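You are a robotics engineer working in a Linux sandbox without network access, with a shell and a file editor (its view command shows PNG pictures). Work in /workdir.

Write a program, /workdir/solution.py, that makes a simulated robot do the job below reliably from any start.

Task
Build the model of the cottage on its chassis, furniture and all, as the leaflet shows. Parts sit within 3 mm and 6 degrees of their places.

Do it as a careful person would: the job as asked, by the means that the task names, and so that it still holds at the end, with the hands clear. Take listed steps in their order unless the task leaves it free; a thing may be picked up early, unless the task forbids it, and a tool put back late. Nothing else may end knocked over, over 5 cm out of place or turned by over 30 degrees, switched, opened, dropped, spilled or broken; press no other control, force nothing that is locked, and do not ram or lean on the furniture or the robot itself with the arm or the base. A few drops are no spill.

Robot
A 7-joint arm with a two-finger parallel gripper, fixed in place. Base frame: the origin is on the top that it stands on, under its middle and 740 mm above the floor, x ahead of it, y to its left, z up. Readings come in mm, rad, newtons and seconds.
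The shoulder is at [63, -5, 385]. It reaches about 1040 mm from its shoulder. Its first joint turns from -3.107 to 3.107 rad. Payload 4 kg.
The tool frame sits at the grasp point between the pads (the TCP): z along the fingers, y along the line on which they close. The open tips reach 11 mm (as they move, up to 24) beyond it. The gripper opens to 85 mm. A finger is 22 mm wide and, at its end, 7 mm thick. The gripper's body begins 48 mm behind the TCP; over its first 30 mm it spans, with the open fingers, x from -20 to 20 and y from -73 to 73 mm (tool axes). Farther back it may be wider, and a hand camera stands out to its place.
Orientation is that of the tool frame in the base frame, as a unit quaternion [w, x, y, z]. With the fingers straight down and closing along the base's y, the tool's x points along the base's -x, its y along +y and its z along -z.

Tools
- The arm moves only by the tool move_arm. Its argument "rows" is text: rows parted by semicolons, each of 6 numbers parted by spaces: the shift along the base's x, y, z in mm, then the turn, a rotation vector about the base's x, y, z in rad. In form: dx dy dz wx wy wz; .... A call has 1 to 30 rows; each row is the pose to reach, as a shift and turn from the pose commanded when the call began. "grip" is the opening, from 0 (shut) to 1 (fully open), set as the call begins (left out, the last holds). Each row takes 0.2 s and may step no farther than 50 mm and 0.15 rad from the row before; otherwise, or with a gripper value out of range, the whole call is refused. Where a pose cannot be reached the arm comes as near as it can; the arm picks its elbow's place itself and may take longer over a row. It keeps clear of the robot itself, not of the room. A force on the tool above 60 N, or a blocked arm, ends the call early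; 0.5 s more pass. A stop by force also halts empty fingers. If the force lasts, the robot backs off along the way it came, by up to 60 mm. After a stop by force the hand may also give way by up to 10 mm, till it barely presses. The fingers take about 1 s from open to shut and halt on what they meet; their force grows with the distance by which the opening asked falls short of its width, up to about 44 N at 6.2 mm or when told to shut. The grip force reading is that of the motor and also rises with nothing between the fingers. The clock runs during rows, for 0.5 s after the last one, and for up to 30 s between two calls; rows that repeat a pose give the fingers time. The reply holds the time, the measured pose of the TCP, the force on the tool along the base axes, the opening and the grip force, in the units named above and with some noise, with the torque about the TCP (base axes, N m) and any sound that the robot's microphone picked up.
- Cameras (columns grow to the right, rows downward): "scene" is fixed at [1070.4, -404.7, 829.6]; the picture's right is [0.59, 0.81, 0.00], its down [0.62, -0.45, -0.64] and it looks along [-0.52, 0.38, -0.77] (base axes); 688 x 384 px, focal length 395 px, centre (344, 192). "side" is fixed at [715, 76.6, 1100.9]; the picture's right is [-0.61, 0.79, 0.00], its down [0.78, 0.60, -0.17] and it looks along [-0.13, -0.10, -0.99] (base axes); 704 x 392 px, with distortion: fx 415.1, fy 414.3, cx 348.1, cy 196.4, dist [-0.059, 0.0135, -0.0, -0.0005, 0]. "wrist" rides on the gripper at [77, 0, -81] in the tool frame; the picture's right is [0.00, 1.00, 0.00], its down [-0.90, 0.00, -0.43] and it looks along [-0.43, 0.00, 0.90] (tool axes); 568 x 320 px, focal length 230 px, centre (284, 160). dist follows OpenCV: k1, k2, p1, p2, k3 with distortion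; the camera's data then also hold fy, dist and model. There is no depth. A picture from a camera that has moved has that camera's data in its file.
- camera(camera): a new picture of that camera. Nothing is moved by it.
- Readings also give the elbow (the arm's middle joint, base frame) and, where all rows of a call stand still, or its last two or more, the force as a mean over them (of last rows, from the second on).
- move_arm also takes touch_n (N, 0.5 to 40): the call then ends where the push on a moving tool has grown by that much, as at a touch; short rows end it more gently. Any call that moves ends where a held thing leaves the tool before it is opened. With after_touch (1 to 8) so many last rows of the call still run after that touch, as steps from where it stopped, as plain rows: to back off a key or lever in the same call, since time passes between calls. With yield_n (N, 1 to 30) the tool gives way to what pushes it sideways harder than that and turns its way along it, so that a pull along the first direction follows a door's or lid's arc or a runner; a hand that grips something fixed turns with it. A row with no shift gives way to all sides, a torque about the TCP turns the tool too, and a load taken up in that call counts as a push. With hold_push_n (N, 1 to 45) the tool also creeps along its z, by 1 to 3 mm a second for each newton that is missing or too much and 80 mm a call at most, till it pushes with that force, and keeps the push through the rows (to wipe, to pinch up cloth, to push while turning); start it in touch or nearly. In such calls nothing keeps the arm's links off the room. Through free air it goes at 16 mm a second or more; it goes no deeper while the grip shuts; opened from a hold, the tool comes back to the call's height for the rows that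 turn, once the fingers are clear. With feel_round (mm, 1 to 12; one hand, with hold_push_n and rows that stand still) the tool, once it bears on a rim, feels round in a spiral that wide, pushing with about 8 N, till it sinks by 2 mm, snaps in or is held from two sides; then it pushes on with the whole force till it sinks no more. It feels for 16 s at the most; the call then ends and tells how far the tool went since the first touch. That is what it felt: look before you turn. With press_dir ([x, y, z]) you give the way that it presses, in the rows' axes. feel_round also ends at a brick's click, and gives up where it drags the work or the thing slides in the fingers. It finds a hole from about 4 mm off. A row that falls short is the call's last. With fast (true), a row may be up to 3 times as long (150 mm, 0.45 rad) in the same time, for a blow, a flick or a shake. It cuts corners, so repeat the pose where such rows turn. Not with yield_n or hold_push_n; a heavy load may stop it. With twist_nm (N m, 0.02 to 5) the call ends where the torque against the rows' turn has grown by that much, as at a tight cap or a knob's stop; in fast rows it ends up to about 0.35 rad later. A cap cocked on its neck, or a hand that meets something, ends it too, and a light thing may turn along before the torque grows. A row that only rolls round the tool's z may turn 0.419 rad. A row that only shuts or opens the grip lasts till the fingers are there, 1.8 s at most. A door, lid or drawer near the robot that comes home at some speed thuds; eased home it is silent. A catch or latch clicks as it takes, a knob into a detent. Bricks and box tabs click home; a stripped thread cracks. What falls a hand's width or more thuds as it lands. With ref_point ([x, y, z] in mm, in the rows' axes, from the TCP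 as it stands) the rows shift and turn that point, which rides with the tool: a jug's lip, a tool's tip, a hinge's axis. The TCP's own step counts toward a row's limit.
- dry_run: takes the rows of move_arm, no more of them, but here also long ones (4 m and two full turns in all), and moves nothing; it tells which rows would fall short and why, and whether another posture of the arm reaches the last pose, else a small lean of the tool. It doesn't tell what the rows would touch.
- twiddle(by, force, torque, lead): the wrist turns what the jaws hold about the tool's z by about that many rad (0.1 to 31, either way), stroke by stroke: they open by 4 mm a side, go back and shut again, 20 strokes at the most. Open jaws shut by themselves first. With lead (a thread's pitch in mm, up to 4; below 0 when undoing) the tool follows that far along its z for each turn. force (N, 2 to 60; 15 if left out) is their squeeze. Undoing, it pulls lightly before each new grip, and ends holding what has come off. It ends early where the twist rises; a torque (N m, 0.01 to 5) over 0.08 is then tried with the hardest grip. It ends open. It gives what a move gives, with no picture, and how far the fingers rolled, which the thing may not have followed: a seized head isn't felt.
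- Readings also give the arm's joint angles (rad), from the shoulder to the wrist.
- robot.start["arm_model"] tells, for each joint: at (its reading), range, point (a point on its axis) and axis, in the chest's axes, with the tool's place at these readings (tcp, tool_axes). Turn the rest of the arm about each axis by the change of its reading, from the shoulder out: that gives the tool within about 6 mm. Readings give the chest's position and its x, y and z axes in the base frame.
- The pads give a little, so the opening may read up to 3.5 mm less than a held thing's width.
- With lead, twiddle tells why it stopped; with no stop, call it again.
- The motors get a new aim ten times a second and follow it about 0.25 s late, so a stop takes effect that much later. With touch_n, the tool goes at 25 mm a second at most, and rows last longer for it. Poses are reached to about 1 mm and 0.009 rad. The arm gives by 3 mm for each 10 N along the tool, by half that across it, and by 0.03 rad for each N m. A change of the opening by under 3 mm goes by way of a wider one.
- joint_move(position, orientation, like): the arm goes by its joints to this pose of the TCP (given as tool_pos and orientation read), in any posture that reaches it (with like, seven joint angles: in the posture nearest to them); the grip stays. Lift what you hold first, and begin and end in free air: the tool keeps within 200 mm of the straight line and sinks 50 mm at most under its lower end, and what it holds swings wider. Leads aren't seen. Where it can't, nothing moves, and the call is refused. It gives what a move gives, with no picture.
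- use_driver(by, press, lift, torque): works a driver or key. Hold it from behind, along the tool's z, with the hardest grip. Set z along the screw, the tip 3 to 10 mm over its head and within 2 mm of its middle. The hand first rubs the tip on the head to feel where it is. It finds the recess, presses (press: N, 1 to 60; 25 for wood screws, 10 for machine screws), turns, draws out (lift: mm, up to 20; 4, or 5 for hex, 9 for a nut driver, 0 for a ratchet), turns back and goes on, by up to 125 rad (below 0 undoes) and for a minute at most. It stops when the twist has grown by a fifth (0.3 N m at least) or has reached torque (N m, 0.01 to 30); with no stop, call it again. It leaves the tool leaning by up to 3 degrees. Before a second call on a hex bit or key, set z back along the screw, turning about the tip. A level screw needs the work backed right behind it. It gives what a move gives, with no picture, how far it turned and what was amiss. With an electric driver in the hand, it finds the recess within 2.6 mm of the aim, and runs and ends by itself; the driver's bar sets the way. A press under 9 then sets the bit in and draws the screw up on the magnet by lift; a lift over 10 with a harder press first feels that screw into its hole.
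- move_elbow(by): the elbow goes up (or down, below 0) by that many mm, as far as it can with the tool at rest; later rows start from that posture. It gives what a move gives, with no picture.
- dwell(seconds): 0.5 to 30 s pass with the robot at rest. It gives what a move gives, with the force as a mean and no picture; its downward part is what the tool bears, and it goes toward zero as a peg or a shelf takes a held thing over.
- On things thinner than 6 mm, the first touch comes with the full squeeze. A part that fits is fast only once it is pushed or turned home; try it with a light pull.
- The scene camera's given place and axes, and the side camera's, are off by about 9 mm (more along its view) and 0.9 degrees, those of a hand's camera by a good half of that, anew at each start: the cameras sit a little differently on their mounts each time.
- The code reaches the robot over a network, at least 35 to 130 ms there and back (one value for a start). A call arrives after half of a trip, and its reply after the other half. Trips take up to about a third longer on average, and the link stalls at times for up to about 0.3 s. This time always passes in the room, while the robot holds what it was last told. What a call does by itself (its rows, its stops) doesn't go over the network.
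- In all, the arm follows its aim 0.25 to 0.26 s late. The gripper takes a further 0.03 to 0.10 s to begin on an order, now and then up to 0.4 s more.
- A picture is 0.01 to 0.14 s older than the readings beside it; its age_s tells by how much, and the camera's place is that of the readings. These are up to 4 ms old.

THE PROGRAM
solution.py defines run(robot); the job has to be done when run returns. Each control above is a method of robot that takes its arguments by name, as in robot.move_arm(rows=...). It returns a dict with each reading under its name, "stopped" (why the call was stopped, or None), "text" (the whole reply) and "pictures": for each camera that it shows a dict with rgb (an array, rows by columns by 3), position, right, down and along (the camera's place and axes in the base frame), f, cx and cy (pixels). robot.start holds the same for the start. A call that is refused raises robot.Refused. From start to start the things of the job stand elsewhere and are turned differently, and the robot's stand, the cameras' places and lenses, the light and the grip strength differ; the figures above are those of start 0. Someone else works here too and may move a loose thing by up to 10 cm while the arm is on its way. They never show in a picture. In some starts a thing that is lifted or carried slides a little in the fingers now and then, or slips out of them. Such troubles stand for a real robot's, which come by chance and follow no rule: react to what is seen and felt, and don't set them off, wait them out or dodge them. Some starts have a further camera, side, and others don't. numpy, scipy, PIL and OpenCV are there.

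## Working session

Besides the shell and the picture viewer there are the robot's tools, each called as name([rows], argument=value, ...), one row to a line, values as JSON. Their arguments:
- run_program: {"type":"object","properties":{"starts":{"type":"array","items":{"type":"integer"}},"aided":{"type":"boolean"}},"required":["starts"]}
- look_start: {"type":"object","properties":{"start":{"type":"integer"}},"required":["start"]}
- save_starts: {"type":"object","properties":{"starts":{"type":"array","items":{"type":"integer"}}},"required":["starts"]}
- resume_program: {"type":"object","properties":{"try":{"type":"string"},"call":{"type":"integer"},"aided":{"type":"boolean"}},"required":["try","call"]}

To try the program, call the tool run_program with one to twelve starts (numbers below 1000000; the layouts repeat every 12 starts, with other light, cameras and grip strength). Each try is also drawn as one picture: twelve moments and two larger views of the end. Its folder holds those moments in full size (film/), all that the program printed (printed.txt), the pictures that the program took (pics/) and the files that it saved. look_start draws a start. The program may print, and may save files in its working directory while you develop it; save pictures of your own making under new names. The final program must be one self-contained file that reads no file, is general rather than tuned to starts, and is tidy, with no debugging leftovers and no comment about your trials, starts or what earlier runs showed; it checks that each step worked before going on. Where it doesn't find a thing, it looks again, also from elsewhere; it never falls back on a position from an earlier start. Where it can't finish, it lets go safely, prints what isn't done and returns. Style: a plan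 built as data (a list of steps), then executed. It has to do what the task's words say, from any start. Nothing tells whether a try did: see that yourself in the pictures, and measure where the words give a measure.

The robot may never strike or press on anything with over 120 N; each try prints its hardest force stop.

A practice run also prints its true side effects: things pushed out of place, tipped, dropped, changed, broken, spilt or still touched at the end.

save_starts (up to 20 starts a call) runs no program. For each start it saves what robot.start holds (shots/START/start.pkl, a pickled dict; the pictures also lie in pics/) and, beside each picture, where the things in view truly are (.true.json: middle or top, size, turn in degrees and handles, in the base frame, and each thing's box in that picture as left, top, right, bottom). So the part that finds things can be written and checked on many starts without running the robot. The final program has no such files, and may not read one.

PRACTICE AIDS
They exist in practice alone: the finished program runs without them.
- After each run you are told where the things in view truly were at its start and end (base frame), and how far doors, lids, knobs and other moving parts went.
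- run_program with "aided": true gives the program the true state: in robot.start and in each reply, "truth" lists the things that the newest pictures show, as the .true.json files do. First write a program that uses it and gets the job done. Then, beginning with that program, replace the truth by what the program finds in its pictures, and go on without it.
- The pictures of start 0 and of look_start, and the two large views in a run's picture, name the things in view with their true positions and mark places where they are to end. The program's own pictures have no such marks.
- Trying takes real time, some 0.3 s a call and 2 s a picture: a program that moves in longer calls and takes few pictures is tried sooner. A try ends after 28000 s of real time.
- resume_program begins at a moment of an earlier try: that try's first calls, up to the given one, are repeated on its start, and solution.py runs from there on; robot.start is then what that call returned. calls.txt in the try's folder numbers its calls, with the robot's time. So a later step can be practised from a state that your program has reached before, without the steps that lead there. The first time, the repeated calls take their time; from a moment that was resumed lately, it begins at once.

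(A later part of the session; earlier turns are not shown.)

```bash
cd /workdir; cat src/s1_math.py src/s2_shapes.py src/s3_kit.py
```

```text
import copy
import functools
import itertools
from dataclasses import dataclass, field

import cv2
import numpy as np
from scipy.ndimage import maximum_filter
from scipy.spatial import ConvexHull
from scipy.spatial.transform import Rotation


class Trouble(Exception):
    """A step did not work out; the message says how."""


# ---------------------------------------------------------------- poses (4 x 4, mm)

def pose(xyz=(0, 0, 0), rot=None):
    T = np.eye(4)
    T[:3, 3] = xyz
    if rot is not None:
        T[:3, :3] = rot
    return T


def rotation(vector):
    return cv2.Rodrigues(np.asarray(vector, float))[0]


def rotvec(R):
    return Rotation.from_matrix(R[:3, :3]).as_rotvec()


def about(axis, degrees):
    return rotation(np.eye(3)["xyz".index(axis)] * np.radians(degrees))


def flat(x, y, z=0.0, yaw=0.0):
    return pose((x, y, z), about("z", yaw))


def inverse(T):
    return pose(-T[:3, :3].T @ T[:3, 3], T[:3, :3].T)


def apply(T, points):
    return np.asarray(points, float) @ T[:3, :3].T + T[:3, 3]


def shifted(T, by):
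    return pose(T[:3, 3] + by, T[:3, :3])


def raised(T, by):
    return shifted(T, (0, 0, by))


def at_height(T, z):
    return raised(T, z - T[2, 3])


def nudge(six):
    return pose(six[:3], rotation(six[3:]))


def yaw_of(T):
    return np.degrees(np.arctan2(T[1, 0], T[0, 0]))


def wrap(degrees):
    return (degrees + 180) % 360 - 180


def gap(A, B):
    """Distance (mm) and angle (degrees) between two poses."""
    return np.linalg.norm(A[:3, 3] - B[:3, 3]), np.degrees(np.linalg.norm(rotvec(A[:3, :3] @ B[:3, :3].T)))


def unit(v):
    return v / (np.linalg.norm(v, axis=-1, keepdims=True) + 1e-12)


# ---------------------------------------------------------------- shapes: unions of convex solids

class Solid:
    """A convex outline in (y, z), anticlockwise, drawn out along x; faces may have paints of their own."""

    def __init__(self, x, outline, paint, **faces):
        outline = np.array(outline, float)
        n = len(outline)
        self.corners = np.array([[end, y, z] for end in x for y, z in outline])
        along = unit(np.roll(outline, -1, 0) - outline)
        self.normals = np.vstack([np.c_[np.zeros(n), along[:, 1], -along[:, 0]], [[-1, 0, 0], [1, 0, 0]]])
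        self.offsets = np.r_[(self.normals[:n] * self.corners[:n]).sum(1), -x[0], x[1]]
        self.edges = [e for i in range(n) for e in ((i, (i + 1) % n), (n + i, n + (i + 1) % n), (i, n + i))]
        sides = {"top": (0, 0, 1), "front": (0, -1, 0), "back": (0, 1, 0)}
        self.paints = [next((faces[k] for k, d in sides.items() if k in faces and normal @ d > 0.7), paint)
                       for normal in self.normals]

    def moved(self, T):
        other = copy.copy(self)
        other.corners, other.normals = apply(T, self.corners), self.normals @ T[:3, :3].T
        other.offsets = self.offsets + other.normals @ T[:3, 3]
        return other


def box(x, y, z, paint="other", **faces):
    x, y = [(-v, v) if np.isscalar(v) else v for v in (x, y)]
    return Solid(x, [(y[0], z[0]), (y[1], z[0]), (y[1], z[1]), (y[0], z[1])], paint, **faces)


def gable(x, half, foot, eave, ridge):
    outline = [(-half, foot), (half, foot), (half, eave), (0, ridge), (-half, eave)]
    return Solid(x, outline, "other", top="tile")


def hollow(x, y, length, width, z):
    """The mouth of a pocket for a part of that length and width."""
    a, b = length / 2 + 0.3, width / 2 + 0.3
    return box((x - a, x + a), (y - b, y + b), (z, z + 0.02), "hole")


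class Shape:
    def __init__(self, *solids, spacing=4.0):
        self.solids = solids
        self.spacing = spacing
        width = max(len(s.offsets) for s in solids)
        picks = [np.minimum(np.arange(width), len(s.offsets) - 1) for s in solids]
        self.normals = np.array([s.normals[k] for s, k in zip(solids, picks)])
        self.offsets = np.array([s.offsets[k] for s, k in zip(solids, picks)])
        self.paints = np.array([s.paints[i] for s, k in zip(solids, picks) for i in k] + ["outside"])
        self.corners = np.vstack([s.corners for s in solids])
        self.low, self.high = self.corners.min(0), self.corners.max(0)
        self.middle = (self.low + self.high) / 2
        self.radius = np.linalg.norm(self.high - self.low) / 2
        first = np.cumsum([0] + [len(s.corners) for s in solids])
        ends, shares = [], []
        for base, solid in zip(first, solids):
            for i, j in solid.edges:
                count = int(np.linalg.norm(solid.corners[i] - solid.corners[j]) / spacing - 0.2)
                ends += [(base + i, base + j)] * count
                shares += [(k + 1) / (count + 1) for k in range(count)]
        self.ends, self.shares = np.array(ends), np.array(shares)[:, None]
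        a, b = self.corners[self.ends[:, 0]], self.corners[self.ends[:, 1]]
        self.points, self.tangents = a + (b - a) * self.shares, unit(b - a)
        self.cloud = np.vstack([self.corners, self.points])

    def cast(self, eye, rays):
        """Depth and face (-1 for none) that each ray from the eye meets first."""
        room = self.offsets - self.normals @ eye
        rate = (rays @ self.normals.reshape(-1, 3).T).reshape(len(rays), *room.shape)
        rate[np.abs(rate) < 1e-9] = 1e-9
        t = room / rate
        entering = np.where(rate < 0, t, -np.inf)
        enter = entering.max(2)
        enter[(enter > np.where(rate > 0, t, np.inf).min(2)) | (enter < 0)] = np.inf
        solid = enter.argmin(1)
        rows = np.arange(len(rays))
        depth = enter[rows, solid]
        return depth, np.where(np.isfinite(depth), solid * room.shape[1] + entering[rows, solid].argmax(1), -1)

    def distance(self, points):
        """A lower bound on how far each point is outside the shape (below 0: inside)."""
        heights = (points @ self.normals.reshape(-1, 3).T).reshape(len(points), *self.offsets.shape) - self.offsets
        return heights.max(2).min(1)

    def same_face(self, a, b):
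        planes = np.vstack([np.c_[self.normals.reshape(-1, 3), self.offsets.ravel() / 10], np.zeros(4)])
        return (self.paints[a] == self.paints[b]) & (np.abs(planes[a] - planes[b]).max(1) < 0.05)

    def clear_edges(self, eye, focal):
        """The edge points that the eye sees with no other edge close by, and the paints on their two sides."""
        reach = np.linalg.norm(self.points - eye, axis=1)
        rays = (self.points - eye) / reach[:, None]
        seen = np.flatnonzero(self.cast(eye, rays)[0] > reach - 0.3)
        side = unit(np.cross(rays[seen], self.tangents[seen])) / focal
        far_a, near_a, near_b, far_b = [self.cast(eye, rays[seen] + k * side)[1] for k in (-2.2, -0.5, 0.5, 2.2)]
        clear = ~self.same_face(near_a, near_b) & self.same_face(far_a, near_a) & self.same_face(near_b, far_b)
        return seen[clear], self.paints[near_a[clear]], self.paints[near_b[clear]]


@dataclass(eq=False)
class Body:
    """A shape at a pose."""
    shape: Shape
    pose: np.ndarray

    @property
    def middle(self):
        return apply(self.pose, self.shape.middle)

    def distance(self, points):
        local = apply(inverse(self.pose), points)
        rough = np.maximum(self.shape.low - local, local - self.shape.high).max(1)
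        near = rough < 30
        rough[near] = self.shape.distance(local[near])
        return rough

    def clearance(self, other):
        apart = np.linalg.norm(self.middle - other.middle) - self.shape.radius - other.shape.radius
        if apart > 30:
            return apart
        return min(a.distance(apply(b.pose, b.shape.cloud)).min() for a, b in ((self, other), (other, self)))

    def hides(self, eye, points):
        """Which of the points this body hides from the eye."""
        reach = np.linalg.norm(points - eye, axis=1)
        rays = (points - eye) / reach[:, None]
        hidden = np.linalg.norm(np.cross(rays, self.middle - eye), axis=1) < self.shape.radius
        depth = self.shape.cast(apply(inverse(self.pose), eye), rays[hidden] @ self.pose[:3, :3])[0]
        hidden[hidden] = depth < reach[hidden] - 0.7
        return hidden


def joined(*bodies, spacing=5.0):
    """One body from several, in the frame of the first."""
    origin = inverse(bodies[0].pose)
    solids = [solid.moved(origin @ body.pose) for body in bodies for solid in body.shape.solids]
    return Body(Shape(*solids, spacing=spacing), bodies[0].pose)

# ---------------------------------------------------------------- the kit (origins: middle of the underside)

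DECK = 46.0
FLOOR = DECK - 10
SQUARE = [(1, 1), (1, -1), (-1, 1), (-1, -1)]


@dataclass(frozen=True)
class Grip:
    """Where the pads take a part: their middle, the height of their tips, the axis they close on, the width."""
    x: float
    y: float
    tips: float
    axis: str
    width: float
    cost: float = 0.0


@dataclass(frozen=True, eq=False)
class Kind:
    shape: Shape
    grips: list
    symmetry: int = 1


def panel(tab, spans, paint="lime", **faces):
    faces = faces or {"front": "green", "back": "beige"}
    return Shape(box(tab / 2, 3, (0, 10)), *[box(x, 3, (10, top), paint, **faces) for x, top in spans])


def panel_grips(top, *places):
    return [Grip(x, 0, top - 24, "y", 6, 3 * rank) for rank, x in enumerate(places)]


BED = Kind(Shape(box(24, 19, (0, 23), "brown"), box((-24, -21), 19, (23, 36), "brown"),
                 box((-21, 23.6), 18.6, (23, 26), "blue"), box((-19.3, -10.2), (2.4, 16.8), (26, 28), "white"),
                 box((-19.3, -10.2), (-16.8, -2.4), (26, 28), "white"), spacing=3),
           [Grip(0, 0, 13.5, "y", 38), Grip(0, 0, 13.5, "x", 48, 4)])
KITCHEN = Kind(Shape(box(29, (-20, -2), (0, 34), "white", top="counter"),
                     box((11, 29), (-2, 20), (0, 34), "white", top="counter"), spacing=3),
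               [Grip(-6, -11, 14, "y", 18), Grip(0, -10, 14, "x", 58, 4), Grip(19, 0, 14, "y", 40, 8)])
SOFA = Kind(Shape(box(23, 10, (0, 21), "orange"), box(23, (4, 10), (21, 32.5), "orange"),
                  box((18.5, 23), (-10, 4), (21, 26.5), "orange"), box((-23, -18.5), (-10, 4), (21, 26.5), "orange"),
                  spacing=3),
            [Grip(0, 0, 13, "y", 20), Grip(0, 0, 13, "x", 46, 4)])
WINDOW = Kind(Shape(box(26, (-11.3, 1.3), (0, 38), "white", front="glazing"), box(20.2, (1.3, 9), (0, 30), "white"),
                    box(26, (9, 12), (0, 30), "white"), spacing=3),
              [Grip(0, 0.35, 14, "y", 23.3), Grip(0, -12, 16, "x", 52, 25)])
STAIR = Kind(Shape(box(14, 12, (0, 14), "brown"), box(14, (-4, 12), (14, 22), "brown"),
                   box(14, (4, 12), (22, 30), "brown"), spacing=3),
             [Grip(0, 0, 13, "x", 28)])
CHIMNEY = Kind(Shape(box(7, 7, (0, 34), "stone"), box(8.5, 8.5, (34, 38), "dark"), spacing=3),
               [Grip(0, 0, 18, "y", 17)], symmetry=4)
PORCH_ROOF = Kind(Shape(gable((-28, 28), 60, 6.5, 9.5, 28.5), box(16, 40, (0, 6.5))),
                  [Grip(0, 0, 9, "x", 56)], symmetry=2)
MAIN_ROOF = Kind(Shape(gable((-100, 100), 60, 7, 9, 28), box(88, 44, (0, 7)), box((-70, 30), 20, (15, 45), "other"),
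                       gable((-72.3, 32.5), 22.8, 45, 47.3, 53.2), box((55, 77), 11, (20, 39), "dark"),
                       hollow(66, 0, 14, 14, 39), spacing=5),
                 [Grip(0, 0, 27, "y", 45.6)])
POST = Kind(Shape(box(5, 5, (0, 78), "brown"), spacing=3), [Grip(0, 0, 54, "y", 10)], symmetry=4)
LONG_WALL = Kind(panel(150, [(95, 78)]), panel_grips(78, 0, 25, -25))
NOTCHED_WALL = Kind(panel(130, [((-95, -6), 78), ((-6, 36), 40), ((36, 95), 78)]), panel_grips(78, -22, -40, 52))
END_WALL = Kind(panel(60, [(44.5, 78)]), panel_grips(78, 0, 20, -20))
ENTRANCE_WALL = Kind(panel(50, [(44.5, 78)]), panel_grips(78, 0, 20, -20))
PARTITION = Kind(panel(40, [(44.5, 70)], "cream", top="cream"), panel_grips(70, 0, 20, -20))
RAILING = Kind(panel(56, [(39, 38)], "other", top="brown"), panel_grips(40, 0, 15, -15), symmetry=2)

POCKETS = [(0, 48, 150, 6), (0, -48, 130, 6), (-92, 0, 6, 60), (-24, 0, 6, 40), (92, 0, 6, 50), (152, 0, 6, 56),
           (-59, 0, 48, 38), (54, 30, 46, 20), (15, -32, 58, 18), (35, -21, 18, 40),
           *[(131 + 21 * i, 46 * j, 10, 10) for i, j in SQUARE]]
CHASSIS = Shape(box((-147, 179), (-89.3, 73), (0, 16), top="gravel"), hollow(131, -71.3, 28, 24, 16),
                box((-100, 163), 57, (FLOOR, DECK), "wood"), *[hollow(*pocket, DECK) for pocket in POCKETS])
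RACK = Shape(box(105, 105, (0, 18), "wood"), spacing=5)
POST_STAND = Shape(box(40, 40, (0, 18), "wood"))
LEAFLET = Shape(Solid((-215, 215), [(0, 0), (150, 0), (150, 268)], "other", front="paper"), spacing=12)


@dataclass(frozen=True)
class Step:
    """One part: where it ends on the chassis, and the holder it waits in (if any) with its place there."""
    name: str
    kind: Kind
    place: tuple
    holder: str = ""
    slot: tuple = ()


PLAN = [
    Step("sofa", SOFA, (54, 30, FLOOR, 0)),
    Step("kitchen", KITCHEN, (15, -21, FLOOR, 0)),
    Step("bed", BED, (-59, 0, FLOOR, 0)),
    Step("entrance wall", ENTRANCE_WALL, (92, 0, FLOOR, 90), "rack", (57, -25, 8)),
    Step("end wall", END_WALL, (-92, 0, FLOOR, -90), "rack", (-57, -25, 8)),
    Step("partition", PARTITION, (-24, 0, FLOOR, 90), "rack", (-57, -80, 8)),
    Step("notched wall", NOTCHED_WALL, (0, -48, FLOOR, 0), "rack", (0, 30, 8)),
    Step("long wall", LONG_WALL, (0, 48, FLOOR, 180), "rack", (0, 85, 8)),
    Step("railing", RAILING, (152, 0, FLOOR, 90), "rack", (57, -80, 8)),
    *[Step(f"post {n + 1}", POST, (131 + 21 * i, 46 * j, FLOOR, 0), "post stand", (22 * i, 22 * j, 8))
      for n, (i, j) in enumerate(SQUARE)],
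    Step("window", WINDOW, (15, -53.15, FLOOR + 40, 0)),
    Step("porch roof", PORCH_ROOF, (131, 0, FLOOR + 71.5, 0)),
    Step("main roof", MAIN_ROOF, (0, 0, FLOOR + 71, 0)),
    Step("steps", STAIR, (131, -71.3, 6, 0)),
    Step("chimney", CHIMNEY, (66, 0, FLOOR + 100, 0)),
]


# ---------------------------------------------------------------- the hand (tool frame)

DOWN = np.diag([-1.0, 1.0, -1.0])
MOUNT = pose((77, 0, -82), about("y", -25.5) @ about("z", 90))


def tip_reach(opening):
    """How far the finger tips stand out beyond the TCP."""
    return np.sqrt(57.15 ** 2 - (opening / 2 - 5.4) ** 2) - 32.5


@functools.lru_cache(maxsize=None)
def fingers(opening):
    a, tip = opening / 2, tip_reach(opening)
    right = [box(11, (a, a + 7.5), (tip - 38, tip)),
             Solid((-13.5, 13.5), [(a + 2, tip - 50), (a + 31, tip - 57), (a + 31, tip - 45), (a + 7.5, tip - 24)], "other"),
             Solid((-20, 20), [(8, -78), (73, -78), (73, -48), (a + 13, tip - 40), (a + 2, tip - 40)], "other")]
    return Shape(*right, *[solid.moved(flat(0, 0, 0, 180)) for solid in right], spacing=6)


PALM = Shape(box(20, 45, (-78, -48)), box(44, 44, (-310, -78)), box((40, 102), 17, (-115, -68)),
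             box((-77, -37), 22, (-132, -78)), box((40, 102), 50, (-178, -128)), spacing=12)
```

```bash
cd /workdir; cat src/s4_vision.py src/s5_search.py
```

```text
# ---------------------------------------------------------------- pictures

class Lens:
    """What all pictures of one camera share: how it sits on its mount, and its colour cast."""

    def __init__(self, mount):
        self.mount = mount
        self.cast = np.zeros(3)


class View:
    """A picture with the pose of what carried the camera, and the fingers that were in front of it."""

    def __init__(self, picture, lens, carrier=np.eye(4), opening=None):
        self.lens, self.carrier = lens, carrier
        self.focal, self.centre = picture["f"], np.array([picture["cx"], picture["cy"]], float)
        self.light = ((np.asarray(picture["rgb"]) / 255.0) ** 2.2).astype(np.float32)
        self.size = np.array(self.light.shape[1::-1])
        self.covers = [] if opening is None else [Body(fingers(round(opening)), carrier)]
        self.free = np.ones(self.light.shape[:2], np.uint8)
        for body in self.covers:
            self.blot(self.free, body)

    @property
    def pose(self):
        return self.carrier @ self.lens.mount

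    @property
    def eye(self):
        return self.pose[:3, 3]

    def grain(self):
        """For each pixel: the doubled direction of a level edge there, as long as it is strong, and the sharpness."""
        smooth = cv2.GaussianBlur(np.log(self.light + 0.02), (0, 0), 0.7)
        gx, gy = cv2.Sobel(smooth, -1, 1, 0) / 8, cv2.Sobel(smooth, -1, 0, 1) / 8
        channel = (gx ** 2 + gy ** 2).argmax(2)[..., None]
        gx, gy = [np.take_along_axis(g, channel, 2)[..., 0] for g in (gx, gy)]
        x, y = np.meshgrid(*[(np.arange(n) + 0.5 - c) / self.focal for n, c in zip(self.size, self.centre)])
        normal = np.dstack([gx, gy, -gx * x - gy * y]) @ (self.pose[0, :3] + 1j * self.pose[1, :3])
        power = gx ** 2 + gy ** 2
        steepness = (-unit(np.dstack([x, y, np.ones_like(x)])) @ self.pose[2, :3]).clip(0)
        return (np.complex64((normal / (np.abs(normal) + 1e-9)) ** 2 * power / (power + 0.07 ** 2)),
                np.float32((steepness * self.focal / self.eye[2]) ** 2))

    def pixels(self, points):
        q = apply(inverse(self.pose), points)
        return q[..., :2] / np.maximum(q[..., 2:], 1.0) * self.focal + self.centre

    def rays(self, uv):
        return unit(np.c_[(uv - self.centre) / self.focal, np.ones(len(uv))]) @ self.pose[:3, :3].T

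    def blot(self, mask, body):
        """Clear the pixels of a mask that a body takes up, and a few around them."""
        for solid in body.shape.solids:
            outline = cv2.convexHull(self.pixels(apply(body.pose, solid.corners)).clip(-9e3, 9e3).astype(np.int32))
            cv2.fillConvexPoly(mask, outline, 0)
            cv2.polylines(mask, [outline], True, 0, 4)

    def inside(self, uv, margin=5):
        return ((uv > margin) & (uv < self.size - margin)).all(-1)

    def shows(self, points):
        uv = self.pixels(points)
        return self.inside(uv) & (lookup(self.free, uv) > 0)


def lookup(image, uv):
    u, v = [np.clip(uv[..., i], 0, image.shape[1 - i] - 1).astype(np.intp) for i in (0, 1)]
    return image[v, u]


@dataclass
class Edges:
    """Points on a shape's edges and where one view shows them, measured across the edge."""
    points: np.ndarray
    found: np.ndarray
    across: np.ndarray
    weight: np.ndarray


def find_edges(view, body, radius, others=()):
    shape, T = body.shape, body.pose
    picked, before, after = shape.clear_edges(apply(inverse(T), view.eye), view.focal)
    points, tangents = apply(T, shape.points[picked]), shape.tangents[picked] @ T[:3, :3].T
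    uv = view.pixels(points)
    along = view.pixels(points + tangents * shape.spacing / 2) - uv
    keep = view.inside(uv, radius + 3) & (np.linalg.norm(along, axis=1) > 0.6)
    side = np.cross(points - view.eye, tangents) * 2.5 / view.focal
    for other, sign in itertools.product([*view.covers, *others], (1, -1)):
        keep[keep] = ~other.hides(view.eye, (points + sign * side)[keep])
    brighter = ((before == "hole").astype(int) - (after == "hole"))[keep]
    points, uv, along = shape.points[picked][keep], uv[keep], along[keep]
    across = unit(np.c_[-along[:, 1], along[:, 0]])
    if not len(points):
        return Edges(points, uv, across, np.zeros(0))
    offsets = np.arange(-radius - 1.5, radius + 1.51, 0.25)
    grid = uv[:, None] + offsets[:, None] * across[:, None] - 0.5
    profile = np.mean([cv2.remap(view.light, (grid + share * along[:, None]).astype(np.float32), None, cv2.INTER_LINEAR)
                       for share in (-0.7, -0.35, 0, 0.35, 0.7)], axis=0)
    change, offsets = profile[:, 6:] - profile[:, :-6], offsets[3:-3]
    step = np.linalg.norm(change, axis=2) * (change.sum(2) * brighter[:, None] >= 0)
    contrast = step / (np.linalg.norm(profile[:, 6:] + profile[:, :-6], axis=2) / 2 + 0.02)
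    peak = np.zeros(step.shape, bool)
    peak[:, 1:-1] = (step[:, 1:-1] >= step[:, 2:]) & (step[:, 1:-1] > step[:, :-2])
    contrast = np.minimum(contrast, 0.6) * peak
    rows, best = np.arange(len(step)), (contrast * np.exp(-0.8 * (offsets / radius) ** 2)).argmax(1)
    crest = np.clip(step - 0.7 * step[rows, best, None], 0, None) * (np.abs(offsets - offsets[best, None]) < 1.1)
    offset = crest @ offsets / (crest.sum(1) + 1e-9)
    return Edges(points, uv + offset[:, None] * across, across, np.clip((contrast[rows, best] - 0.08) / 0.25, 0, 1))


def misfit(view, edges, T, frame):
    """Pixel errors of the edges, and their rates for a nudge of the body (in a frame) and of the camera."""
    camera = view.pose
    points = apply(T, edges.points)
    q = apply(inverse(camera), points)
    error = ((view.pixels(points) - edges.found) * edges.across).sum(1)
    rate = np.c_[edges.across, -(edges.across * q[:, :2]).sum(1) / q[:, 2]] * view.focal / q[:, 2:]
    turned = rate @ camera[:3, :3].T @ frame[:3, :3]
    return error, np.c_[turned, np.cross(apply(inverse(frame), points), turned)], -np.c_[rate, np.cross(q, rate)]


def robust(error, edges, scale):
    return edges.weight ** 2 / (1 + (error / scale) ** 2) ** 2


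ON_TABLE = (10, 10, 0, 0, 0, 10)


@dataclass
class Fit:
    """A fitted pose, the share of the expected edges that were found there, and how many were expected."""
    pose: np.ndarray
    share: float
    count: int


def fit(views, body, others=(), slack=ON_TABLE, frame=None, radii=(4, 2.5, 1.5)):
    """Move a body onto its edges in the views; slack is how far (mm, degrees) it may be off along a frame's axes."""
    frame = body.pose if frame is None else frame
    spread = np.r_[slack[:3], np.radians(slack[3:])]
    T, moved = body.pose, np.zeros(6)
    for radius in radii:
        edges = [find_edges(view, Body(body.shape, T), radius, others) for view in views]
        for scale in (radius, radius / 2, radius / 3, radius / 3):
            normal, pull = np.eye(6), -moved
            for view, seen in zip(views, edges):
                error, rates, _ = misfit(view, seen, T, frame)
                weighted = (rates * spread).T * robust(error, seen, scale)
                normal, pull = normal + weighted @ (rates * spread), pull - weighted @ error
            moved = moved + np.linalg.solve(normal, pull)
            T = frame @ nudge(moved * spread) @ inverse(frame) @ body.pose
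    hits = np.concatenate([seen.weight * np.exp(-(misfit(view, seen, T, frame)[0] / 0.8) ** 2)
                           for view, seen in zip(views, edges)])
    return Fit(T, hits.sum() / (len(hits) + 5), len(hits))


def calibrate(views, shape, guesses):
    """Fit the camera's mount together with the pose of a body on the table, from a guess of it for each view."""
    lens, T = views[0].lens, flat(*guesses[0][:2, 3], 0, yaw_of(guesses[0]))
    spread = np.r_[100, 100, 0, 0, 0, 1, 10, 10, 10, 0.02, 0.02, 0.02]
    for radius in (2.5, 2.5, 1.5, 1.5):
        edges = [find_edges(view, Body(shape, guess), radius) for view, guess in zip(views, guesses)]
        for scale in (50, 10, 2, 1, 0.5, 0.5):
            normal, pull = np.eye(12), np.zeros(12)
            for view, seen in zip(views, edges):
                error, *rates = misfit(view, seen, T, T)
                rates = np.hstack(rates) * spread
                weighted = rates.T * robust(error, seen, scale)
                normal, pull = normal + weighted @ rates, pull - weighted @ error
            change = np.linalg.solve(normal, pull) * spread
            T, lens.mount = T @ nudge(change[:6]), lens.mount @ nudge(change[6:])
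        guesses = [T] * len(views)
    return fit(views, Body(shape, T), radii=(1.5,))

# ---------------------------------------------------------------- finding things by their paints and outlines

# Middle and spread of each paint in (warmth, greenness, brightness): logarithms, relative to the deck's wood.
PAINTS = {
    "table": ((-1.05, -0.10, -0.75), (0.25, 0.10, 0.40)),
    "wood": ((0.03, 0.01, -0.50), (0.22, 0.10, 1.10)),
    "gravel": ((-0.52, -0.02, -0.60), (0.22, 0.10, 0.90)),
    "hole": ((-0.50, -0.10, -3.20), (1.50, 0.60, 1.40)),
    "white": ((-0.94, -0.08, 0.10), (0.25, 0.10, 0.90)),
    "glazing": ((-1.10, -0.10, -1.60), (0.60, 0.15, 1.60)),
    "counter": ((-0.10, 0.00, -1.50), (0.50, 0.12, 0.70)),
    "blue": ((-2.60, -0.13, -0.85), (0.55, 0.20, 0.80)),
    "brown": ((0.65, -0.03, -1.70), (0.40, 0.12, 1.10)),
    "orange": ((1.30, 0.09, -1.30), (0.40, 0.13, 1.10)),
    "tile": ((-0.20, -0.30, -2.00), (0.40, 0.11, 1.00)),
    "stone": ((-0.85, -0.08, -1.90), (0.30, 0.10, 0.80)),
    "dark": ((-0.97, -0.13, -2.80), (0.35, 0.14, 1.20)),
    "green": ((-0.60, 0.35, -2.20), (0.50, 0.20, 1.00)),
    "lime": ((-0.88, 0.35, -0.70), (0.25, 0.13, 1.00)),
    "beige": ((-0.37, 0.00, -0.40), (0.22, 0.10, 0.90)),
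    "cream": ((-0.45, -0.02, -0.50), (0.30, 0.10, 0.90)),
    "paper": ((-0.80, -0.04, -0.50), (0.16, 0.08, 0.80)),
}
STILL = np.zeros((1, 3))


def tones(light):
    red, green, blue = np.moveaxis(np.log(light + 0.003), -1, 0)
    return np.stack([red - blue, green - (red + blue) / 2, green], -1)


def balance(views, chassis):
    """Set a camera's colour cast from the bare deck of the porch."""
    points = apply(chassis, lattice(30, 10) * (0.5, 1, 0) + (125, 0, DECK))
    seen = [lookup(view.light, view.pixels(points[view.shows(points)])) for view in views]
    views[0].lens.cast = np.median(tones(np.vstack(seen)), axis=0)


def lattice(reach, step, axes=np.eye(3)[:2]):
    ticks = np.arange(-reach, reach + 1e-6, step)
    return np.array(list(itertools.product(ticks, ticks))) @ axes


class Canvas:
    """A view as evidence for one shape, without the pixels that other bodies take up."""

    def __init__(self, view, shape, others=()):
        self.view = view
        self.names = sorted(set(shape.paints) & set(PAINTS))
        self.layer_of = np.array([self.names.index(paint) if paint in self.names else -1 for paint in shape.paints])
        self.free = view.free.copy()
        for body in others:
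            view.blot(self.free, body)
        self.free[[0, -1]] = self.free[:, [0, -1]] = 0

    def layers(self):
        """For each paint, how much more a pixel is like it than like the table; last, how unlike all of them."""
        tone = tones(self.view.light) - np.float32(self.view.lens.cast)
        table, *likes = [np.exp(-0.5 * (((tone - middle) / spread) ** 2).sum(-1))
                         for middle, spread in np.float32([PAINTS[name] for name in ["table", *self.names]])]
        inner = [2 * like / (like + table + 0.15) - 1 for like in likes]
        return np.stack([*inner, -np.max(inner, axis=0)], -1)

    def samples(self, body, count):
        """Points on the body and just around its outline as this view shows it, with their layers and weights."""
        view = self.view
        corners = view.pixels(apply(body.pose, body.shape.corners))
        low, high = corners.min(0).clip(-50, view.size), corners.max(0).clip(0, view.size + 50)
        step = max(np.sqrt(np.prod(high - low) / count), 1.0)
        grid = np.stack(np.meshgrid(*[np.arange(a - 2.5 * step, b + 2.5 * step, step) for a, b in zip(low, high)]), -1)
        rays = view.rays(grid.reshape(-1, 2))
        depth, face = body.shape.cast(apply(inverse(body.pose), view.eye), rays @ body.pose[:3, :3])
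        layer = self.layer_of[face]
        hit = (face >= 0).reshape(grid.shape[:2]).astype(np.uint8)
        around = (cv2.dilate(hit, np.ones((5, 5), np.uint8)) > hit).ravel()
        layer[around], depth[around] = len(self.names), np.linalg.norm(body.middle - view.eye)
        keep = layer >= 0
        weight = np.bincount(layer[keep])[layer[keep]] ** -0.25
        return view.eye + rays[keep] * depth[keep, None], layer[keep], weight / max(weight.sum(), 1e-9)

    def judge(self, body, shifts, count):
        """The evidence for the body at each shift, and the share of it that this view shows there."""
        points, layer, weight = self.samples(body, count)
        uv = self.view.pixels(points + shifts[:, None]).clip(0, self.view.size - 1).astype(np.intp)
        free = self.free[uv[..., 1], uv[..., 0]] * weight
        return (self.layers[uv[..., 1], uv[..., 0], layer] * free).sum(1), free.sum(1)


def scan(canvases, shape, poses, shifts=STILL, count=400):
    """Of these poses and shifts, how well the paints agree (-1 to 1) at the best one, and that pose."""
    results = []
    for T in poses:
        evidence, shown = np.sum([canvas.judge(Body(shape, T), shifts, count) for canvas in canvases], axis=0)
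        scores = evidence / (shown + 0.3)
        results.append((scores.max(), shifted(T, shifts[scores.argmax()])))
    return max(results, key=lambda result: result[0])


@dataclass
class Area:
    """A rectangle of the table: ranges along the x and y of a pose."""
    frame: np.ndarray
    xs: tuple
    ys: tuple


def grain_at_levels(canvases, frame, size, cell, levels):
    """The views' mean edge directions on level planes, in the cells of a grid that starts at the frame."""
    total = np.zeros((len(levels), size[1], size[0], 3), np.float32)
    for canvas in canvases:
        view = canvas.view
        grain, sharpness = view.grain
        turned = grain * np.complex64(np.exp(-2j * np.radians(yaw_of(frame))))
        layers = np.dstack([turned.real, turned.imag, np.ones_like(sharpness)]) * (sharpness * canvas.free)[..., None]
        layers = cv2.GaussianBlur(layers, (0, 0), max(0.4 * cell * view.focal / view.eye[2], 0.7))
        lens = np.array([[view.focal, 0, view.centre[0] - 0.5], [0, view.focal, view.centre[1] - 0.5], [0, 0, 1]])
        for plan, z in zip(total, levels):
            to_picture = lens @ (inverse(view.pose) @ raised(frame, z))[:3, [0, 1, 3]] * (cell, cell, 1)
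            plan += cv2.warpPerspective(layers, to_picture, size, flags=cv2.INTER_LINEAR | cv2.WARP_INVERSE_MAP)
    return total[..., :2] / (total[..., 2:] + 0.1 * np.percentile(total[..., 2], 90) + 1e-6)


def outlines(canvases, shape, rest, area, symmetry, count):
    """The poses in an area where the edges that a resting shape shows from above best follow those in the views."""
    rest = pose(-apply(rest, shape.middle) * (1, 1, 0)) @ rest
    picked = shape.clear_edges(apply(inverse(rest), (0, 0, 1e5)), 2e5)[0]
    points, tangents = apply(rest, shape.points[picked]), shape.tangents[picked] @ rest[:3, :3].T
    heading = unit(tangents[:, :2]) @ (1, 1j)
    lengthwise = (np.abs(heading.real) > np.abs(heading.imag)).astype(int)
    doubled = -heading ** 2 / np.bincount(lengthwise)[lengthwise] / 2
    radius = np.hypot(points[:, 0], points[:, 1]).max()
    cell = 1.5 + radius / 30
    tier = np.unique(np.round(points[:, 2] / cell / 1.5), return_inverse=True)[1]
    levels = np.bincount(tier, points[:, 2]) / np.bincount(tier)
    half = int(radius / cell) + 1
    frame = area.frame @ pose((area.xs[0] - half * cell, area.ys[0] - half * cell, 0))
    size = tuple(int((b - a) / cell) + 2 * half + 1 for a, b in (area.xs, area.ys))
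    plans = grain_at_levels(canvases, frame, size, cell, levels)
    yaws = np.linspace(0, 360 / symmetry, int(4.5 * radius / cell / symmetry) + 1, endpoint=False)
    scores = []
    for yaw in yaws:
        cells = np.round(points @ about("z", yaw)[:2].T / cell).astype(int) + half
        turned = doubled * np.exp(2j * np.radians(yaw))
        kernels = np.zeros((len(levels), 2 * half + 1, 2 * half + 1, 2), np.float32)
        np.add.at(kernels, (tier, cells[:, 1], cells[:, 0]), np.c_[turned.real, turned.imag])
        scores.append(sum(cv2.matchTemplate(plan, kernel, cv2.TM_CCORR) for plan, kernel in zip(plans, kernels)))
    scores = np.array(scores)
    peaks = np.argwhere(scores == maximum_filter(scores, 5, mode=("wrap", "nearest", "nearest")))
    peaks = peaks[np.argsort(-scores[tuple(peaks.T)], kind="stable")[:count]]
    return [(scores[k, j, i], frame @ flat((i + half) * cell, (j + half) * cell, 0, yaws[k]) @ rest) for k, j, i in peaks]


@dataclass
class Find:
    """A pose with how well the paints and the edges agree there."""
    pose: np.ndarray
    paints: float
    edges: float

    @property
    def score(self):
        return self.paints + self.edges


def best_views(canvases, middle, count):
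    def cost(canvas):
        shown = lookup(canvas.free, canvas.view.pixels(middle + lattice(15, 15))).mean()
        return np.linalg.norm(canvas.view.eye - middle) / canvas.view.focal / (shown + 1e-3)
    ranked = sorted(canvases, key=cost)
    return [canvas for canvas in ranked[:count] if cost(canvas) < 2 * cost(ranked[0])]


def settle(canvases, body, others, slack=ON_TABLE, radii=(4, 2.5, 1.5)):
    """Fit a roughly placed body to its edges, and rate the result."""
    fitted = fit([canvas.view for canvas in canvases], body, others, slack, pose(body.middle), radii)
    return Find(fitted.pose, scan(canvases, body.shape, [fitted.pose])[0], fitted.share)


def search(views, shape, area, others=(), symmetry=1, slack=ON_TABLE, rests=(np.eye(4),)):
    """The best matches for a shape that lies, in one of its resting poses, somewhere in the area."""
    canvases = [Canvas(view, shape, others) for view in views]
    rough = []
    for rest in rests:
        for score, T in outlines(canvases, shape, rest, area, symmetry, 25):
            near = best_views(canvases, apply(T, shape.middle), 3)
            rough.append((2 * score + scan(near, shape, [T])[0], T, near, score))
    search.rough=rough
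    finds = []
    for _, T, near, _ in sorted(rough, key=lambda item: -item[0])[:4]:
        turns = [pose(T[:3, 3], about("z", turn * 80 / shape.radius) @ T[:3, :3]) for turn in range(-2, 3)]
        finds.append(settle(near, Body(shape, scan(near, shape, turns, lattice(4.5, 1.5), 800)[1]), others, slack))
    return sorted(finds, key=lambda find: -find.score)
```

```bash
cd /workdir; cat dev/lib.py dev/arm0.py dev/collect.py dev/d1.py dev/d1.sh; cat dev/util.py; ls shots shots/* | head -60
```

```text
import sys,os,glob,pickle,time; sys.path.insert(0,'/workdir/dev')
for _f in sorted(glob.glob('/workdir/src/s*.py')): exec(compile(open(_f).read(),_f,'exec'))
from util import save, up, mosaic
np.set_printoptions(suppress=True,linewidth=200,precision=2)
def tool_pose(reply):
    w, x, y, z = reply["orientation"]
    return pose(reply["tool_pos"], Rotation.from_quat([x, y, z, w]).as_matrix())
def rgb(v): return (np.clip(v.light,0,1)**(1/2.2)*255+.5).astype(np.uint8)
def campose(p):
    u,_,vt=np.linalg.svd(np.array([p['right'],p['down'],p['along']]).T); return pose(p['position'],u@vt)
def survey_log(k):
    L=pickle.load(open(glob.glob(f'/workdir/runs/0[01][09]_start{k}/log.pkl')[0],'rb'))
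    lens=Lens(MOUNT.copy()); V=[View(l,lens,pose(l['tool_pos'],campose(l)[:3,:3]@MOUNT[:3,:3].T),l['grip']) for l in L[1:]]
    return L,View(L[0],Lens(campose(L[0]))),V
def draw(v,bodies,K=2,crop=None,col=(255,0,255),size=None):
    im=rgb(v); lo=np.zeros(2,int)
    if crop is not None:
        c=v.pixels(apply(crop.pose,crop.shape.corners)); lo=np.clip(c.min(0)-8,0,v.size-12).astype(int); hi=np.clip(c.max(0)+8,lo+12,v.size).astype(int)
        im=im[lo[1]:hi[1],lo[0]:hi[0]]
        if size: K=size/(hi-lo).max()
    im=up(im,K)
    for b in bodies:
        P=apply(b.pose,b.shape.points); vis=~b.hides(v.eye,P)
        for u in (v.pixels(P[vis])-lo)*K:
            if np.abs(u).max()<5000: cv2.circle(im,tuple(u.astype(int)),1 if K>=2 else 0,col,-1)
    return im
KINDS={'bed':BED,'kitchen':KITCHEN,'sofa':SOFA,'window':WINDOW,'steps':STAIR,'chimney':CHIMNEY,'porch roof':PORCH_ROOF,'main roof':MAIN_ROOF}
def holder_body(name,T):
    return joined(Body(RACK if name=='rack' else POST_STAND,T),*[Body(s.kind.shape,T@flat(*s.slot)) for s in PLAN if s.holder==name])
def truth_poses(truth):
    out={}; posts=[]
    for t in truth:
        T=flat(t['centre'][0],t['centre'][1],0,t['yaw']); n=t['name']
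        if n=='porch post': posts.append(T)
        elif n=='notched wall': out['rack']=T@flat(0,-30)
        elif n=='model chassis': out['chassis']=T@flat(-15,8.5)
        elif n.split()[-1] in ('bed','kitchen','sofa','window'): out[n.split()[-1]]=T
        elif n=='main roof': out[n]=T
    if len(posts)==4: out['post stand']=pose(np.mean([p[:3,3] for p in posts],0),posts[0][:3,:3])
    return out
SHAPES={**{k:v.shape for k,v in KINDS.items()},'chassis':CHASSIS,'rack':holder_body('rack',np.eye(4)).shape,'post stand':holder_body('post stand',np.eye(4)).shape,'leaflet':LEAFLET}
DOWN = np.diag([-1.0, 1.0, -1.0])
MOUNT = pose((77, 0, -82), about("y", -25.45) @ about("z", 90))


def tool_pose(reply):
    w, x, y, z = reply["orientation"]
    return pose(reply["tool_pos"], Rotation.from_quat([x, y, z, w]).as_matrix())


class Arm:
    def __init__(self, robot):
        self.robot = robot
        self.reply = robot.start
        self.aim = tool_pose(robot.start)
        model = robot.start["arm_model"]
        points = np.array(model["point"]) + robot.start["chest position"]
        self.shoulder = np.r_[points[0, :2], points[1, 2]]
        self.upper = np.linalg.norm(points[3] - points[1])
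        self.fore = np.linalg.norm(points[5] - points[3])
        self.hand = np.linalg.norm(np.subtract(model["tcp"], model["point"][5]))

    @property
    def now(self):
        return tool_pose(self.reply)

    def polar(self, T):
        wrist = T[:3, 3] - self.hand * T[:3, 2] - self.shoulder
        azimuth = np.degrees(np.arctan2(wrist[1], wrist[0]))
        R = about("z", -azimuth) @ T[:3, :3]
        axis = np.cross([0, 0, -1], R[:, 2])
        lean = unit(axis) * np.arccos(np.clip(-R[2, 2], -1, 1))
        roll = wrap(180 + yaw_of(rotation(-lean) @ R @ DOWN))
        return np.array([azimuth, np.hypot(*wrist[:2]), T[2, 3], lean[0], lean[1], roll])

    def unpolar(self, v):
        R = about("z", v[0]) @ rotation([v[3], v[4], 0]) @ about("z", v[5] - 180) @ DOWN
        p = self.shoulder + about("z", v[0])[:, 0] * v[1] + self.hand * R[:, 2]
        return pose((p[0], p[1], v[2]), R)

    def reaches(self, T):
        d = np.linalg.norm(T[:3, 3] - self.hand * T[:3, 2] - self.shoulder)
        return 258 < d < 720 and abs(self.polar(T)[5]) < 165

    def swing(self, A, B):
        a, b = self.polar(A), self.polar(B)
        fine = [self.unpolar(a + (b - a) * t) for t in np.linspace(0, 1, 21)]
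        worst = np.max([gap(p, q) for p, q in zip(fine, fine[1:])], axis=0) * 20
        n = int(np.ceil(max(worst[0] / 40, worst[1] / 7.5, 1)))
        return [self.unpolar(a + (b - a) * t) for t in np.arange(1, n + 1) / n]

    def line(self, A, B, step=40.0):
        mm, degrees = gap(A, B)
        n = int(np.ceil(max(mm / step, degrees / 7.5, 1)))
        turn = rotvec(B[:3, :3] @ A[:3, :3].T)
        return [pose(A[:3, 3] + (B[:3, 3] - A[:3, 3]) * t, rotation(turn * t) @ A[:3, :3]) for t in np.arange(1, n + 1) / n]

    def rows(self, poses):
        return ";".join(" ".join(f"{v:.5f}" for v in np.r_[T[:3, 3] - self.aim[:3, 3], rotvec(T[:3, :3] @ self.aim[:3, :3].T)]) for T in poses)

    def follow(self, poses, **options):
        for i in range(0, len(poses), 24):
            part = poses[i:i + 24]
            self.reply = self.robot.move_arm(rows=self.rows(part), **options)
            self.aim = part[-1]
            if self.reply["stopped"] or "out of reach" in self.reply["text"]:
                print('SHORT', self.reply['text'])
                self.aim = self.now
                return False
        return True

    def travel(self, T, safe):
        a = at_height(self.aim, max(safe, self.aim[2, 3])); b = at_height(T, max(safe, T[2, 3]))
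        return self.follow(self.line(self.aim, a) + self.swing(a, b) + self.line(b, T) + [T] * 2)

    def err(self, T):
        n = self.now
        return np.r_[n[:3, 3] - T[:3, 3], 1000 * rotvec(n[:3, :3] @ T[:3, :3].T)]

import pickle
LOG = []
def snap(arm, tag, cam='wrist'):
    r = arm.robot.camera(camera=cam); c = r['pictures'][cam]
    LOG.append(dict(c, tag=tag, cam=cam, tool_pos=np.array(arm.reply['tool_pos']), orientation=arm.reply['orientation'], grip=arm.reply['grip_width'], truth=r.get('truth')))
    pickle.dump(LOG, open('log.pkl', 'wb'))
def view(arm, tag, target, yaw, tilt, dist, safe=180):
    R = about('z', yaw) @ about('y', -tilt) @ DOWN
    T = pose(np.array(target) - R @ MOUNT[:3, 2] * dist - R @ MOUNT[:3, 3], R)
    if not arm.reaches(T): print('skip', tag, yaw); return
    arm.travel(T, safe); snap(arm, tag)
    print(tag, yaw, np.round(arm.err(T), 1), arm.reply['joint angles'], np.round(arm.polar(T)[[0,1,5]]))
def vantage(target, yaw, tilt, dist):
    R = about('z', yaw) @ about('y', -tilt) @ DOWN
    return pose(np.array(target) - R @ MOUNT[:3, 2] * dist - R @ MOUNT[:3, 3], R)

def covers(T, pts):
    q = apply(inverse(T @ MOUNT), pts); uv = q[:, :2] / q[:, 2:] * 230 + (284, 160)
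    return (q[:, 2] > 0) & (uv > 25).all(1) & (uv < (543, 295)).all(1) & ~((uv[:, 1] > 185) & (np.abs(uv[:, 0] - 284) > 50)) & (np.linalg.norm(q, axis=1) < 460)

def run(robot):
    arm = Arm(robot)
    ch = [t for t in robot.start['truth'] if t['name'] == 'model chassis'][0]
    H = flat(ch['centre'][0], ch['centre'][1], 0, ch['yaw']) @ flat(-15, 8.5)
    LOG.append(dict(robot.start['pictures']['scene'], tag='scene', cam='scene', truth=robot.start['truth'], house=H))
    arm.follow(arm.line(arm.aim, at_height(arm.aim, 320)))
    cal = []
    for base, d in ((0, 240), (90, 200), (180, 240), (270, 280)):
        for dy in (0, 25, -25):
            T = vantage(apply(H, (30, 0, 46)), yaw_of(H) + base + dy, 0, d + 30)
            if arm.reaches(T):
                cal.append(T); break
    cal.sort(key=lambda T: arm.polar(T)[5])
    if abs(arm.polar(cal[0])[5] - arm.polar(arm.aim)[5]) > abs(arm.polar(cal[-1])[5] - arm.polar(arm.aim)[5]): cal.reverse()
    for i, T in enumerate(cal):
        arm.travel(T, 320 if i == 0 else 150); snap(arm, 'cal')
    pts = apply(H, [(x, y, 15) for x in range(-560, 621, 40) for y in range(-330, 171, 40)])
    r = np.hypot(pts[:, 0] - 60, pts[:, 1]); pts = pts[(r > 120) & (r < 920)]
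    cands = []
    for x in range(-500, 601, 100):
        for y in range(-300, 61, 90):
            for yaw in range(0, 360, 45):
                for tilt in (0, 15):
                    T = pose(apply(H, (x, y, 230)), about('z', yaw_of(H) + yaw) @ about('y', -tilt) @ DOWN)
                    if arm.reaches(T): cands.append(T)
    C = np.array([covers(T, pts) for T in cands]); need = np.full(len(pts), 2); pick = []
    while len(pick) < 10:
        gain = C @ (need ** 2 / 2 + need / 2)
        for P in pick: gain[[np.linalg.norm((P @ MOUNT)[:3, 3] - (T @ MOUNT)[:3, 3]) < 100 for T in cands]] = 0
        k = gain.argmax()
        if gain[k] < 8: break
        pick.append(cands[k]); need = np.maximum(need - C[k], 0)
    print(len(cands), len(pick), np.bincount(need))
    while pick:
        k = int(np.argmin([len(arm.swing(arm.aim, T)) for T in pick])); T = pick.pop(k)
        arm.travel(T, 230); snap(arm, 'survey')
    print('time', arm.reply['time_s'])
    import time
    for k in range(2):
        arm.follow([shifted(arm.aim, (3, 2, 1))] * 2)
        T = arm.aim; t0 = arm.reply['time_s']
        q = Rotation.from_matrix(T[:3, :3]).as_quat()
        e0 = arm.err(T)
        arm.reply = robot.joint_move(position=list(T[:3, 3]), orientation=[q[3], *q[:3]], like=list(arm.reply['joint angles']))
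        print('jm', np.round(e0, 1), np.round(arm.err(T), 1), arm.reply['time_s'] - t0)
exec(open('/workdir/dev/lib.py').read())
C=pickle.load(open('/workdir/dev/cal12.pkl','rb')); Q=pickle.load(open('/workdir/dev/poses12.pkl','rb'))
SYM={'post stand':4,'chimney':4,'porch roof':2}
ims=[]; out={}
for k in map(int,sys.argv[1:]):
    L,S,V=survey_log(k); V[0].lens.mount,H=C[k]; t=time.time()
    balance(V[:4],H)
    known=[Body(CHASSIS,H)]; area=Area(H,(-600,640),(-340,220)); s=f'{k}:'; out[k]={'chassis':H}
    for n in ('rack','main roof','post stand','porch roof','bed','sofa','steps','window','kitchen','chimney'):
        F=search(V,SHAPES[n],area,known,SYM.get(n,1)); f=F[0]
        e=gap(f.pose,Q[k][n]) if n in Q[k] else (0,0); ok=e[0]<2 and (e[1]+3)%(360/SYM.get(n,1))<6
        far=[g.score for g in F if gap(g.pose,f.pose)[0]>20]+[0]; flip=[g.score for g in F if gap(g.pose,f.pose)[0]<=20 and (gap(g.pose,f.pose)[1]+20)%(360/SYM.get(n,1))>40]+[0]
        s+=f' {n[:6]}{"" if ok else " BAD"} {f.paints:.2f}+{f.edges:.2f} ({max(far):.1f},{max(flip):.1f})'
        R=search.rough; i=int(np.argmin([gap(r[1],f.pose)[0]+gap(r[1],f.pose)[1]/3 for r in R])); s+=f' #{i} {R[i][3]:.2f}/{max([r[3] for r in R if gap(r[1],f.pose)[0]>20]+[0]):.2f}'
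        b=Body(SHAPES[n],f.pose); known.append(b); out[k][n]=f.pose
        v=min([v for v in V if v.shows(b.middle)] or V,key=lambda v:np.linalg.norm(v.eye-b.middle))
        ims.append(draw(v,[b],crop=b,size=150))
    print(s,round(time.time()-t))
    pickle.dump(out[k],open(f'/tmp/found{k}.pkl','wb'))
save(f'/tmp/d{sys.argv[1]}.png',mosaic(ims,10))
cd /workdir; export OMP_NUM_THREADS=1 OPENBLAS_NUM_THREADS=1; (python dev/d1.py 0 1 2 3 4 5 > /tmp/o1 2>&1 &  python dev/d1.py 6 7 8 9 10 11 >/tmp/o2 2>&1; wait); cat /tmp/o1 /tmp/o2; python -c "
import cv2,numpy as np
a=[cv2.imread(f'/tmp/d{i}.png') for i in (0,6)]; w=min(x.shape[1] for x in a); cv2.imwrite('/tmp/a.png',np.vstack([x[:,:w] for x in a]))"
import numpy as np, cv2, json, pickle, glob, os
def load(path):
    d=json.load(open(path.replace('.png','.json')))
    d={k:(np.array(v,float) if isinstance(v,list) else v) for k,v in d.items()}
    d['rgb']=cv2.imread(path)[:,:,::-1].copy()
    return d
def Rc(c): 
    R=np.array([c['right'],c['down'],c['along']],float)
    u,s,v=np.linalg.svd(R); return u@v
def proj(c,P):
    P=np.asarray(P,float); q=(P-c['position'])@Rc(c).T
    x=q[...,0]/q[...,2]; y=q[...,1]/q[...,2]
    if 'dist' in c:
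        k1,k2,p1,p2,k3=c['dist']; r=x*x+y*y; s=1+k1*r+k2*r*r+k3*r**3
        x,y=x*s+2*p1*x*y+p2*(r+2*x*x), y*s+p1*(r+2*y*y)+2*p2*x*y
    return np.stack([c['cx']+c['f']*x,c['cy']+c.get('fy',c['f'])*y],-1)
def ray(c,uv):
    uv=np.asarray(uv,float)
    x=(uv[...,0]-c['cx'])/c['f']; y=(uv[...,1]-c['cy'])/c.get('fy',c['f'])
    if 'dist' in c:
        k1,k2,p1,p2,k3=c['dist']; x0,y0=x,y
        for _ in range(8):
            r=x*x+y*y; s=1+k1*r+k2*r*r+k3*r**3
            x,y=(x0-2*p1*x*y-p2*(r+2*x*x))/s,(y0-p1*(r+2*y*y)-2*p2*x*y)/s
    return np.stack([x,y,np.ones_like(x)],-1)@Rc(c)
def onz(c,uv,z):
    d=ray(c,uv); t=(z-c['position'][2])/d[...,2]
    return c['position']+d*t[...,None]
def tri(cs,uvs):
    A=np.zeros((3,3));b=np.zeros(3)
    for c,uv in zip(cs,uvs):
        d=ray(c,uv); d/=np.linalg.norm(d); M=np.eye(3)-np.outer(d,d); A+=M; b+=M@c['position']
    return np.linalg.solve(A,b)
def save(path,rgb): cv2.imwrite(path,np.ascontiguousarray(rgb[:,:,::-1]))
def up(im,k): return cv2.resize(im,None,fx=k,fy=k,interpolation=cv2.INTER_CUBIC)
def mosaic(ims,n):
    h=max(i.shape[0] for i in ims); w=max(i.shape[1] for i in ims)
    ims=[np.pad(i,((0,h-i.shape[0]),(0,w-i.shape[1]),(0,0))) for i in ims]
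    while len(ims)%n: ims.append(np.zeros_like(ims[0]))
    return np.vstack([np.hstack(ims[r:r+n]) for r in range(0,len(ims),n)])
def Rz(a):
    c,s=np.cos(np.radians(a)),np.sin(np.radians(a)); return np.array([[c,-s,0],[s,c,0],[0,0,1]])
def rect(c,o,yaw,z,xr,yr,k,grid=10,axes=None):
    xs=np.arange(xr[0],xr[1],1/k); ys=np.arange(yr[1],yr[0],-1/k)
    X,Y=np.meshgrid(xs,ys)
    L=np.stack([X,Y,0*X+z],-1) if axes is None else np.stack([X,0*X+z,Y],-1) if axes=='xz' else np.stack([0*X+z,X,Y],-1)
    P=L@Rz(yaw).T+[o[0],o[1],0]
    uv=(proj(c,P)-0.5).astype(np.float32)
    im=cv2.remap(c['rgb'],uv[...,0],uv[...,1],cv2.INTER_CUBIC)
    if grid:
        for x in range(int(np.ceil(xr[0]/grid))*grid,int(xr[1]),grid):
            u=int((x-xr[0])*k); im[::4,u]=(0,255,255); cv2.putText(im,str(x),(u+1,10),0,.33,(255,255,0))
        for y in range(int(np.ceil(yr[0]/grid))*grid,int(yr[1]),grid):
            v=min(int((yr[1]-y)*k),im.shape[0]-1); im[v,::4]=(0,255,255); cv2.putText(im,str(y),(1,v-1),0,.33,(255,255,0))
    return im
shots:
0
1
10
11
2
3
4
5
6
7
8
9

shots/0:
pics
start.pkl

shots/1:
pics
start.pkl

shots/10:
pics
start.pkl

shots/11:
pics
start.pkl

shots/2:
pics
start.pkl

shots/3:
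pics
start.pkl

shots/4:
pics
start.pkl

shots/5:
pics
start.pkl

shots/6:
pics
start.pkl

shots/7:
pics
start.pkl

shots/8:
pics
start.pkl

shots/9:
pics
```

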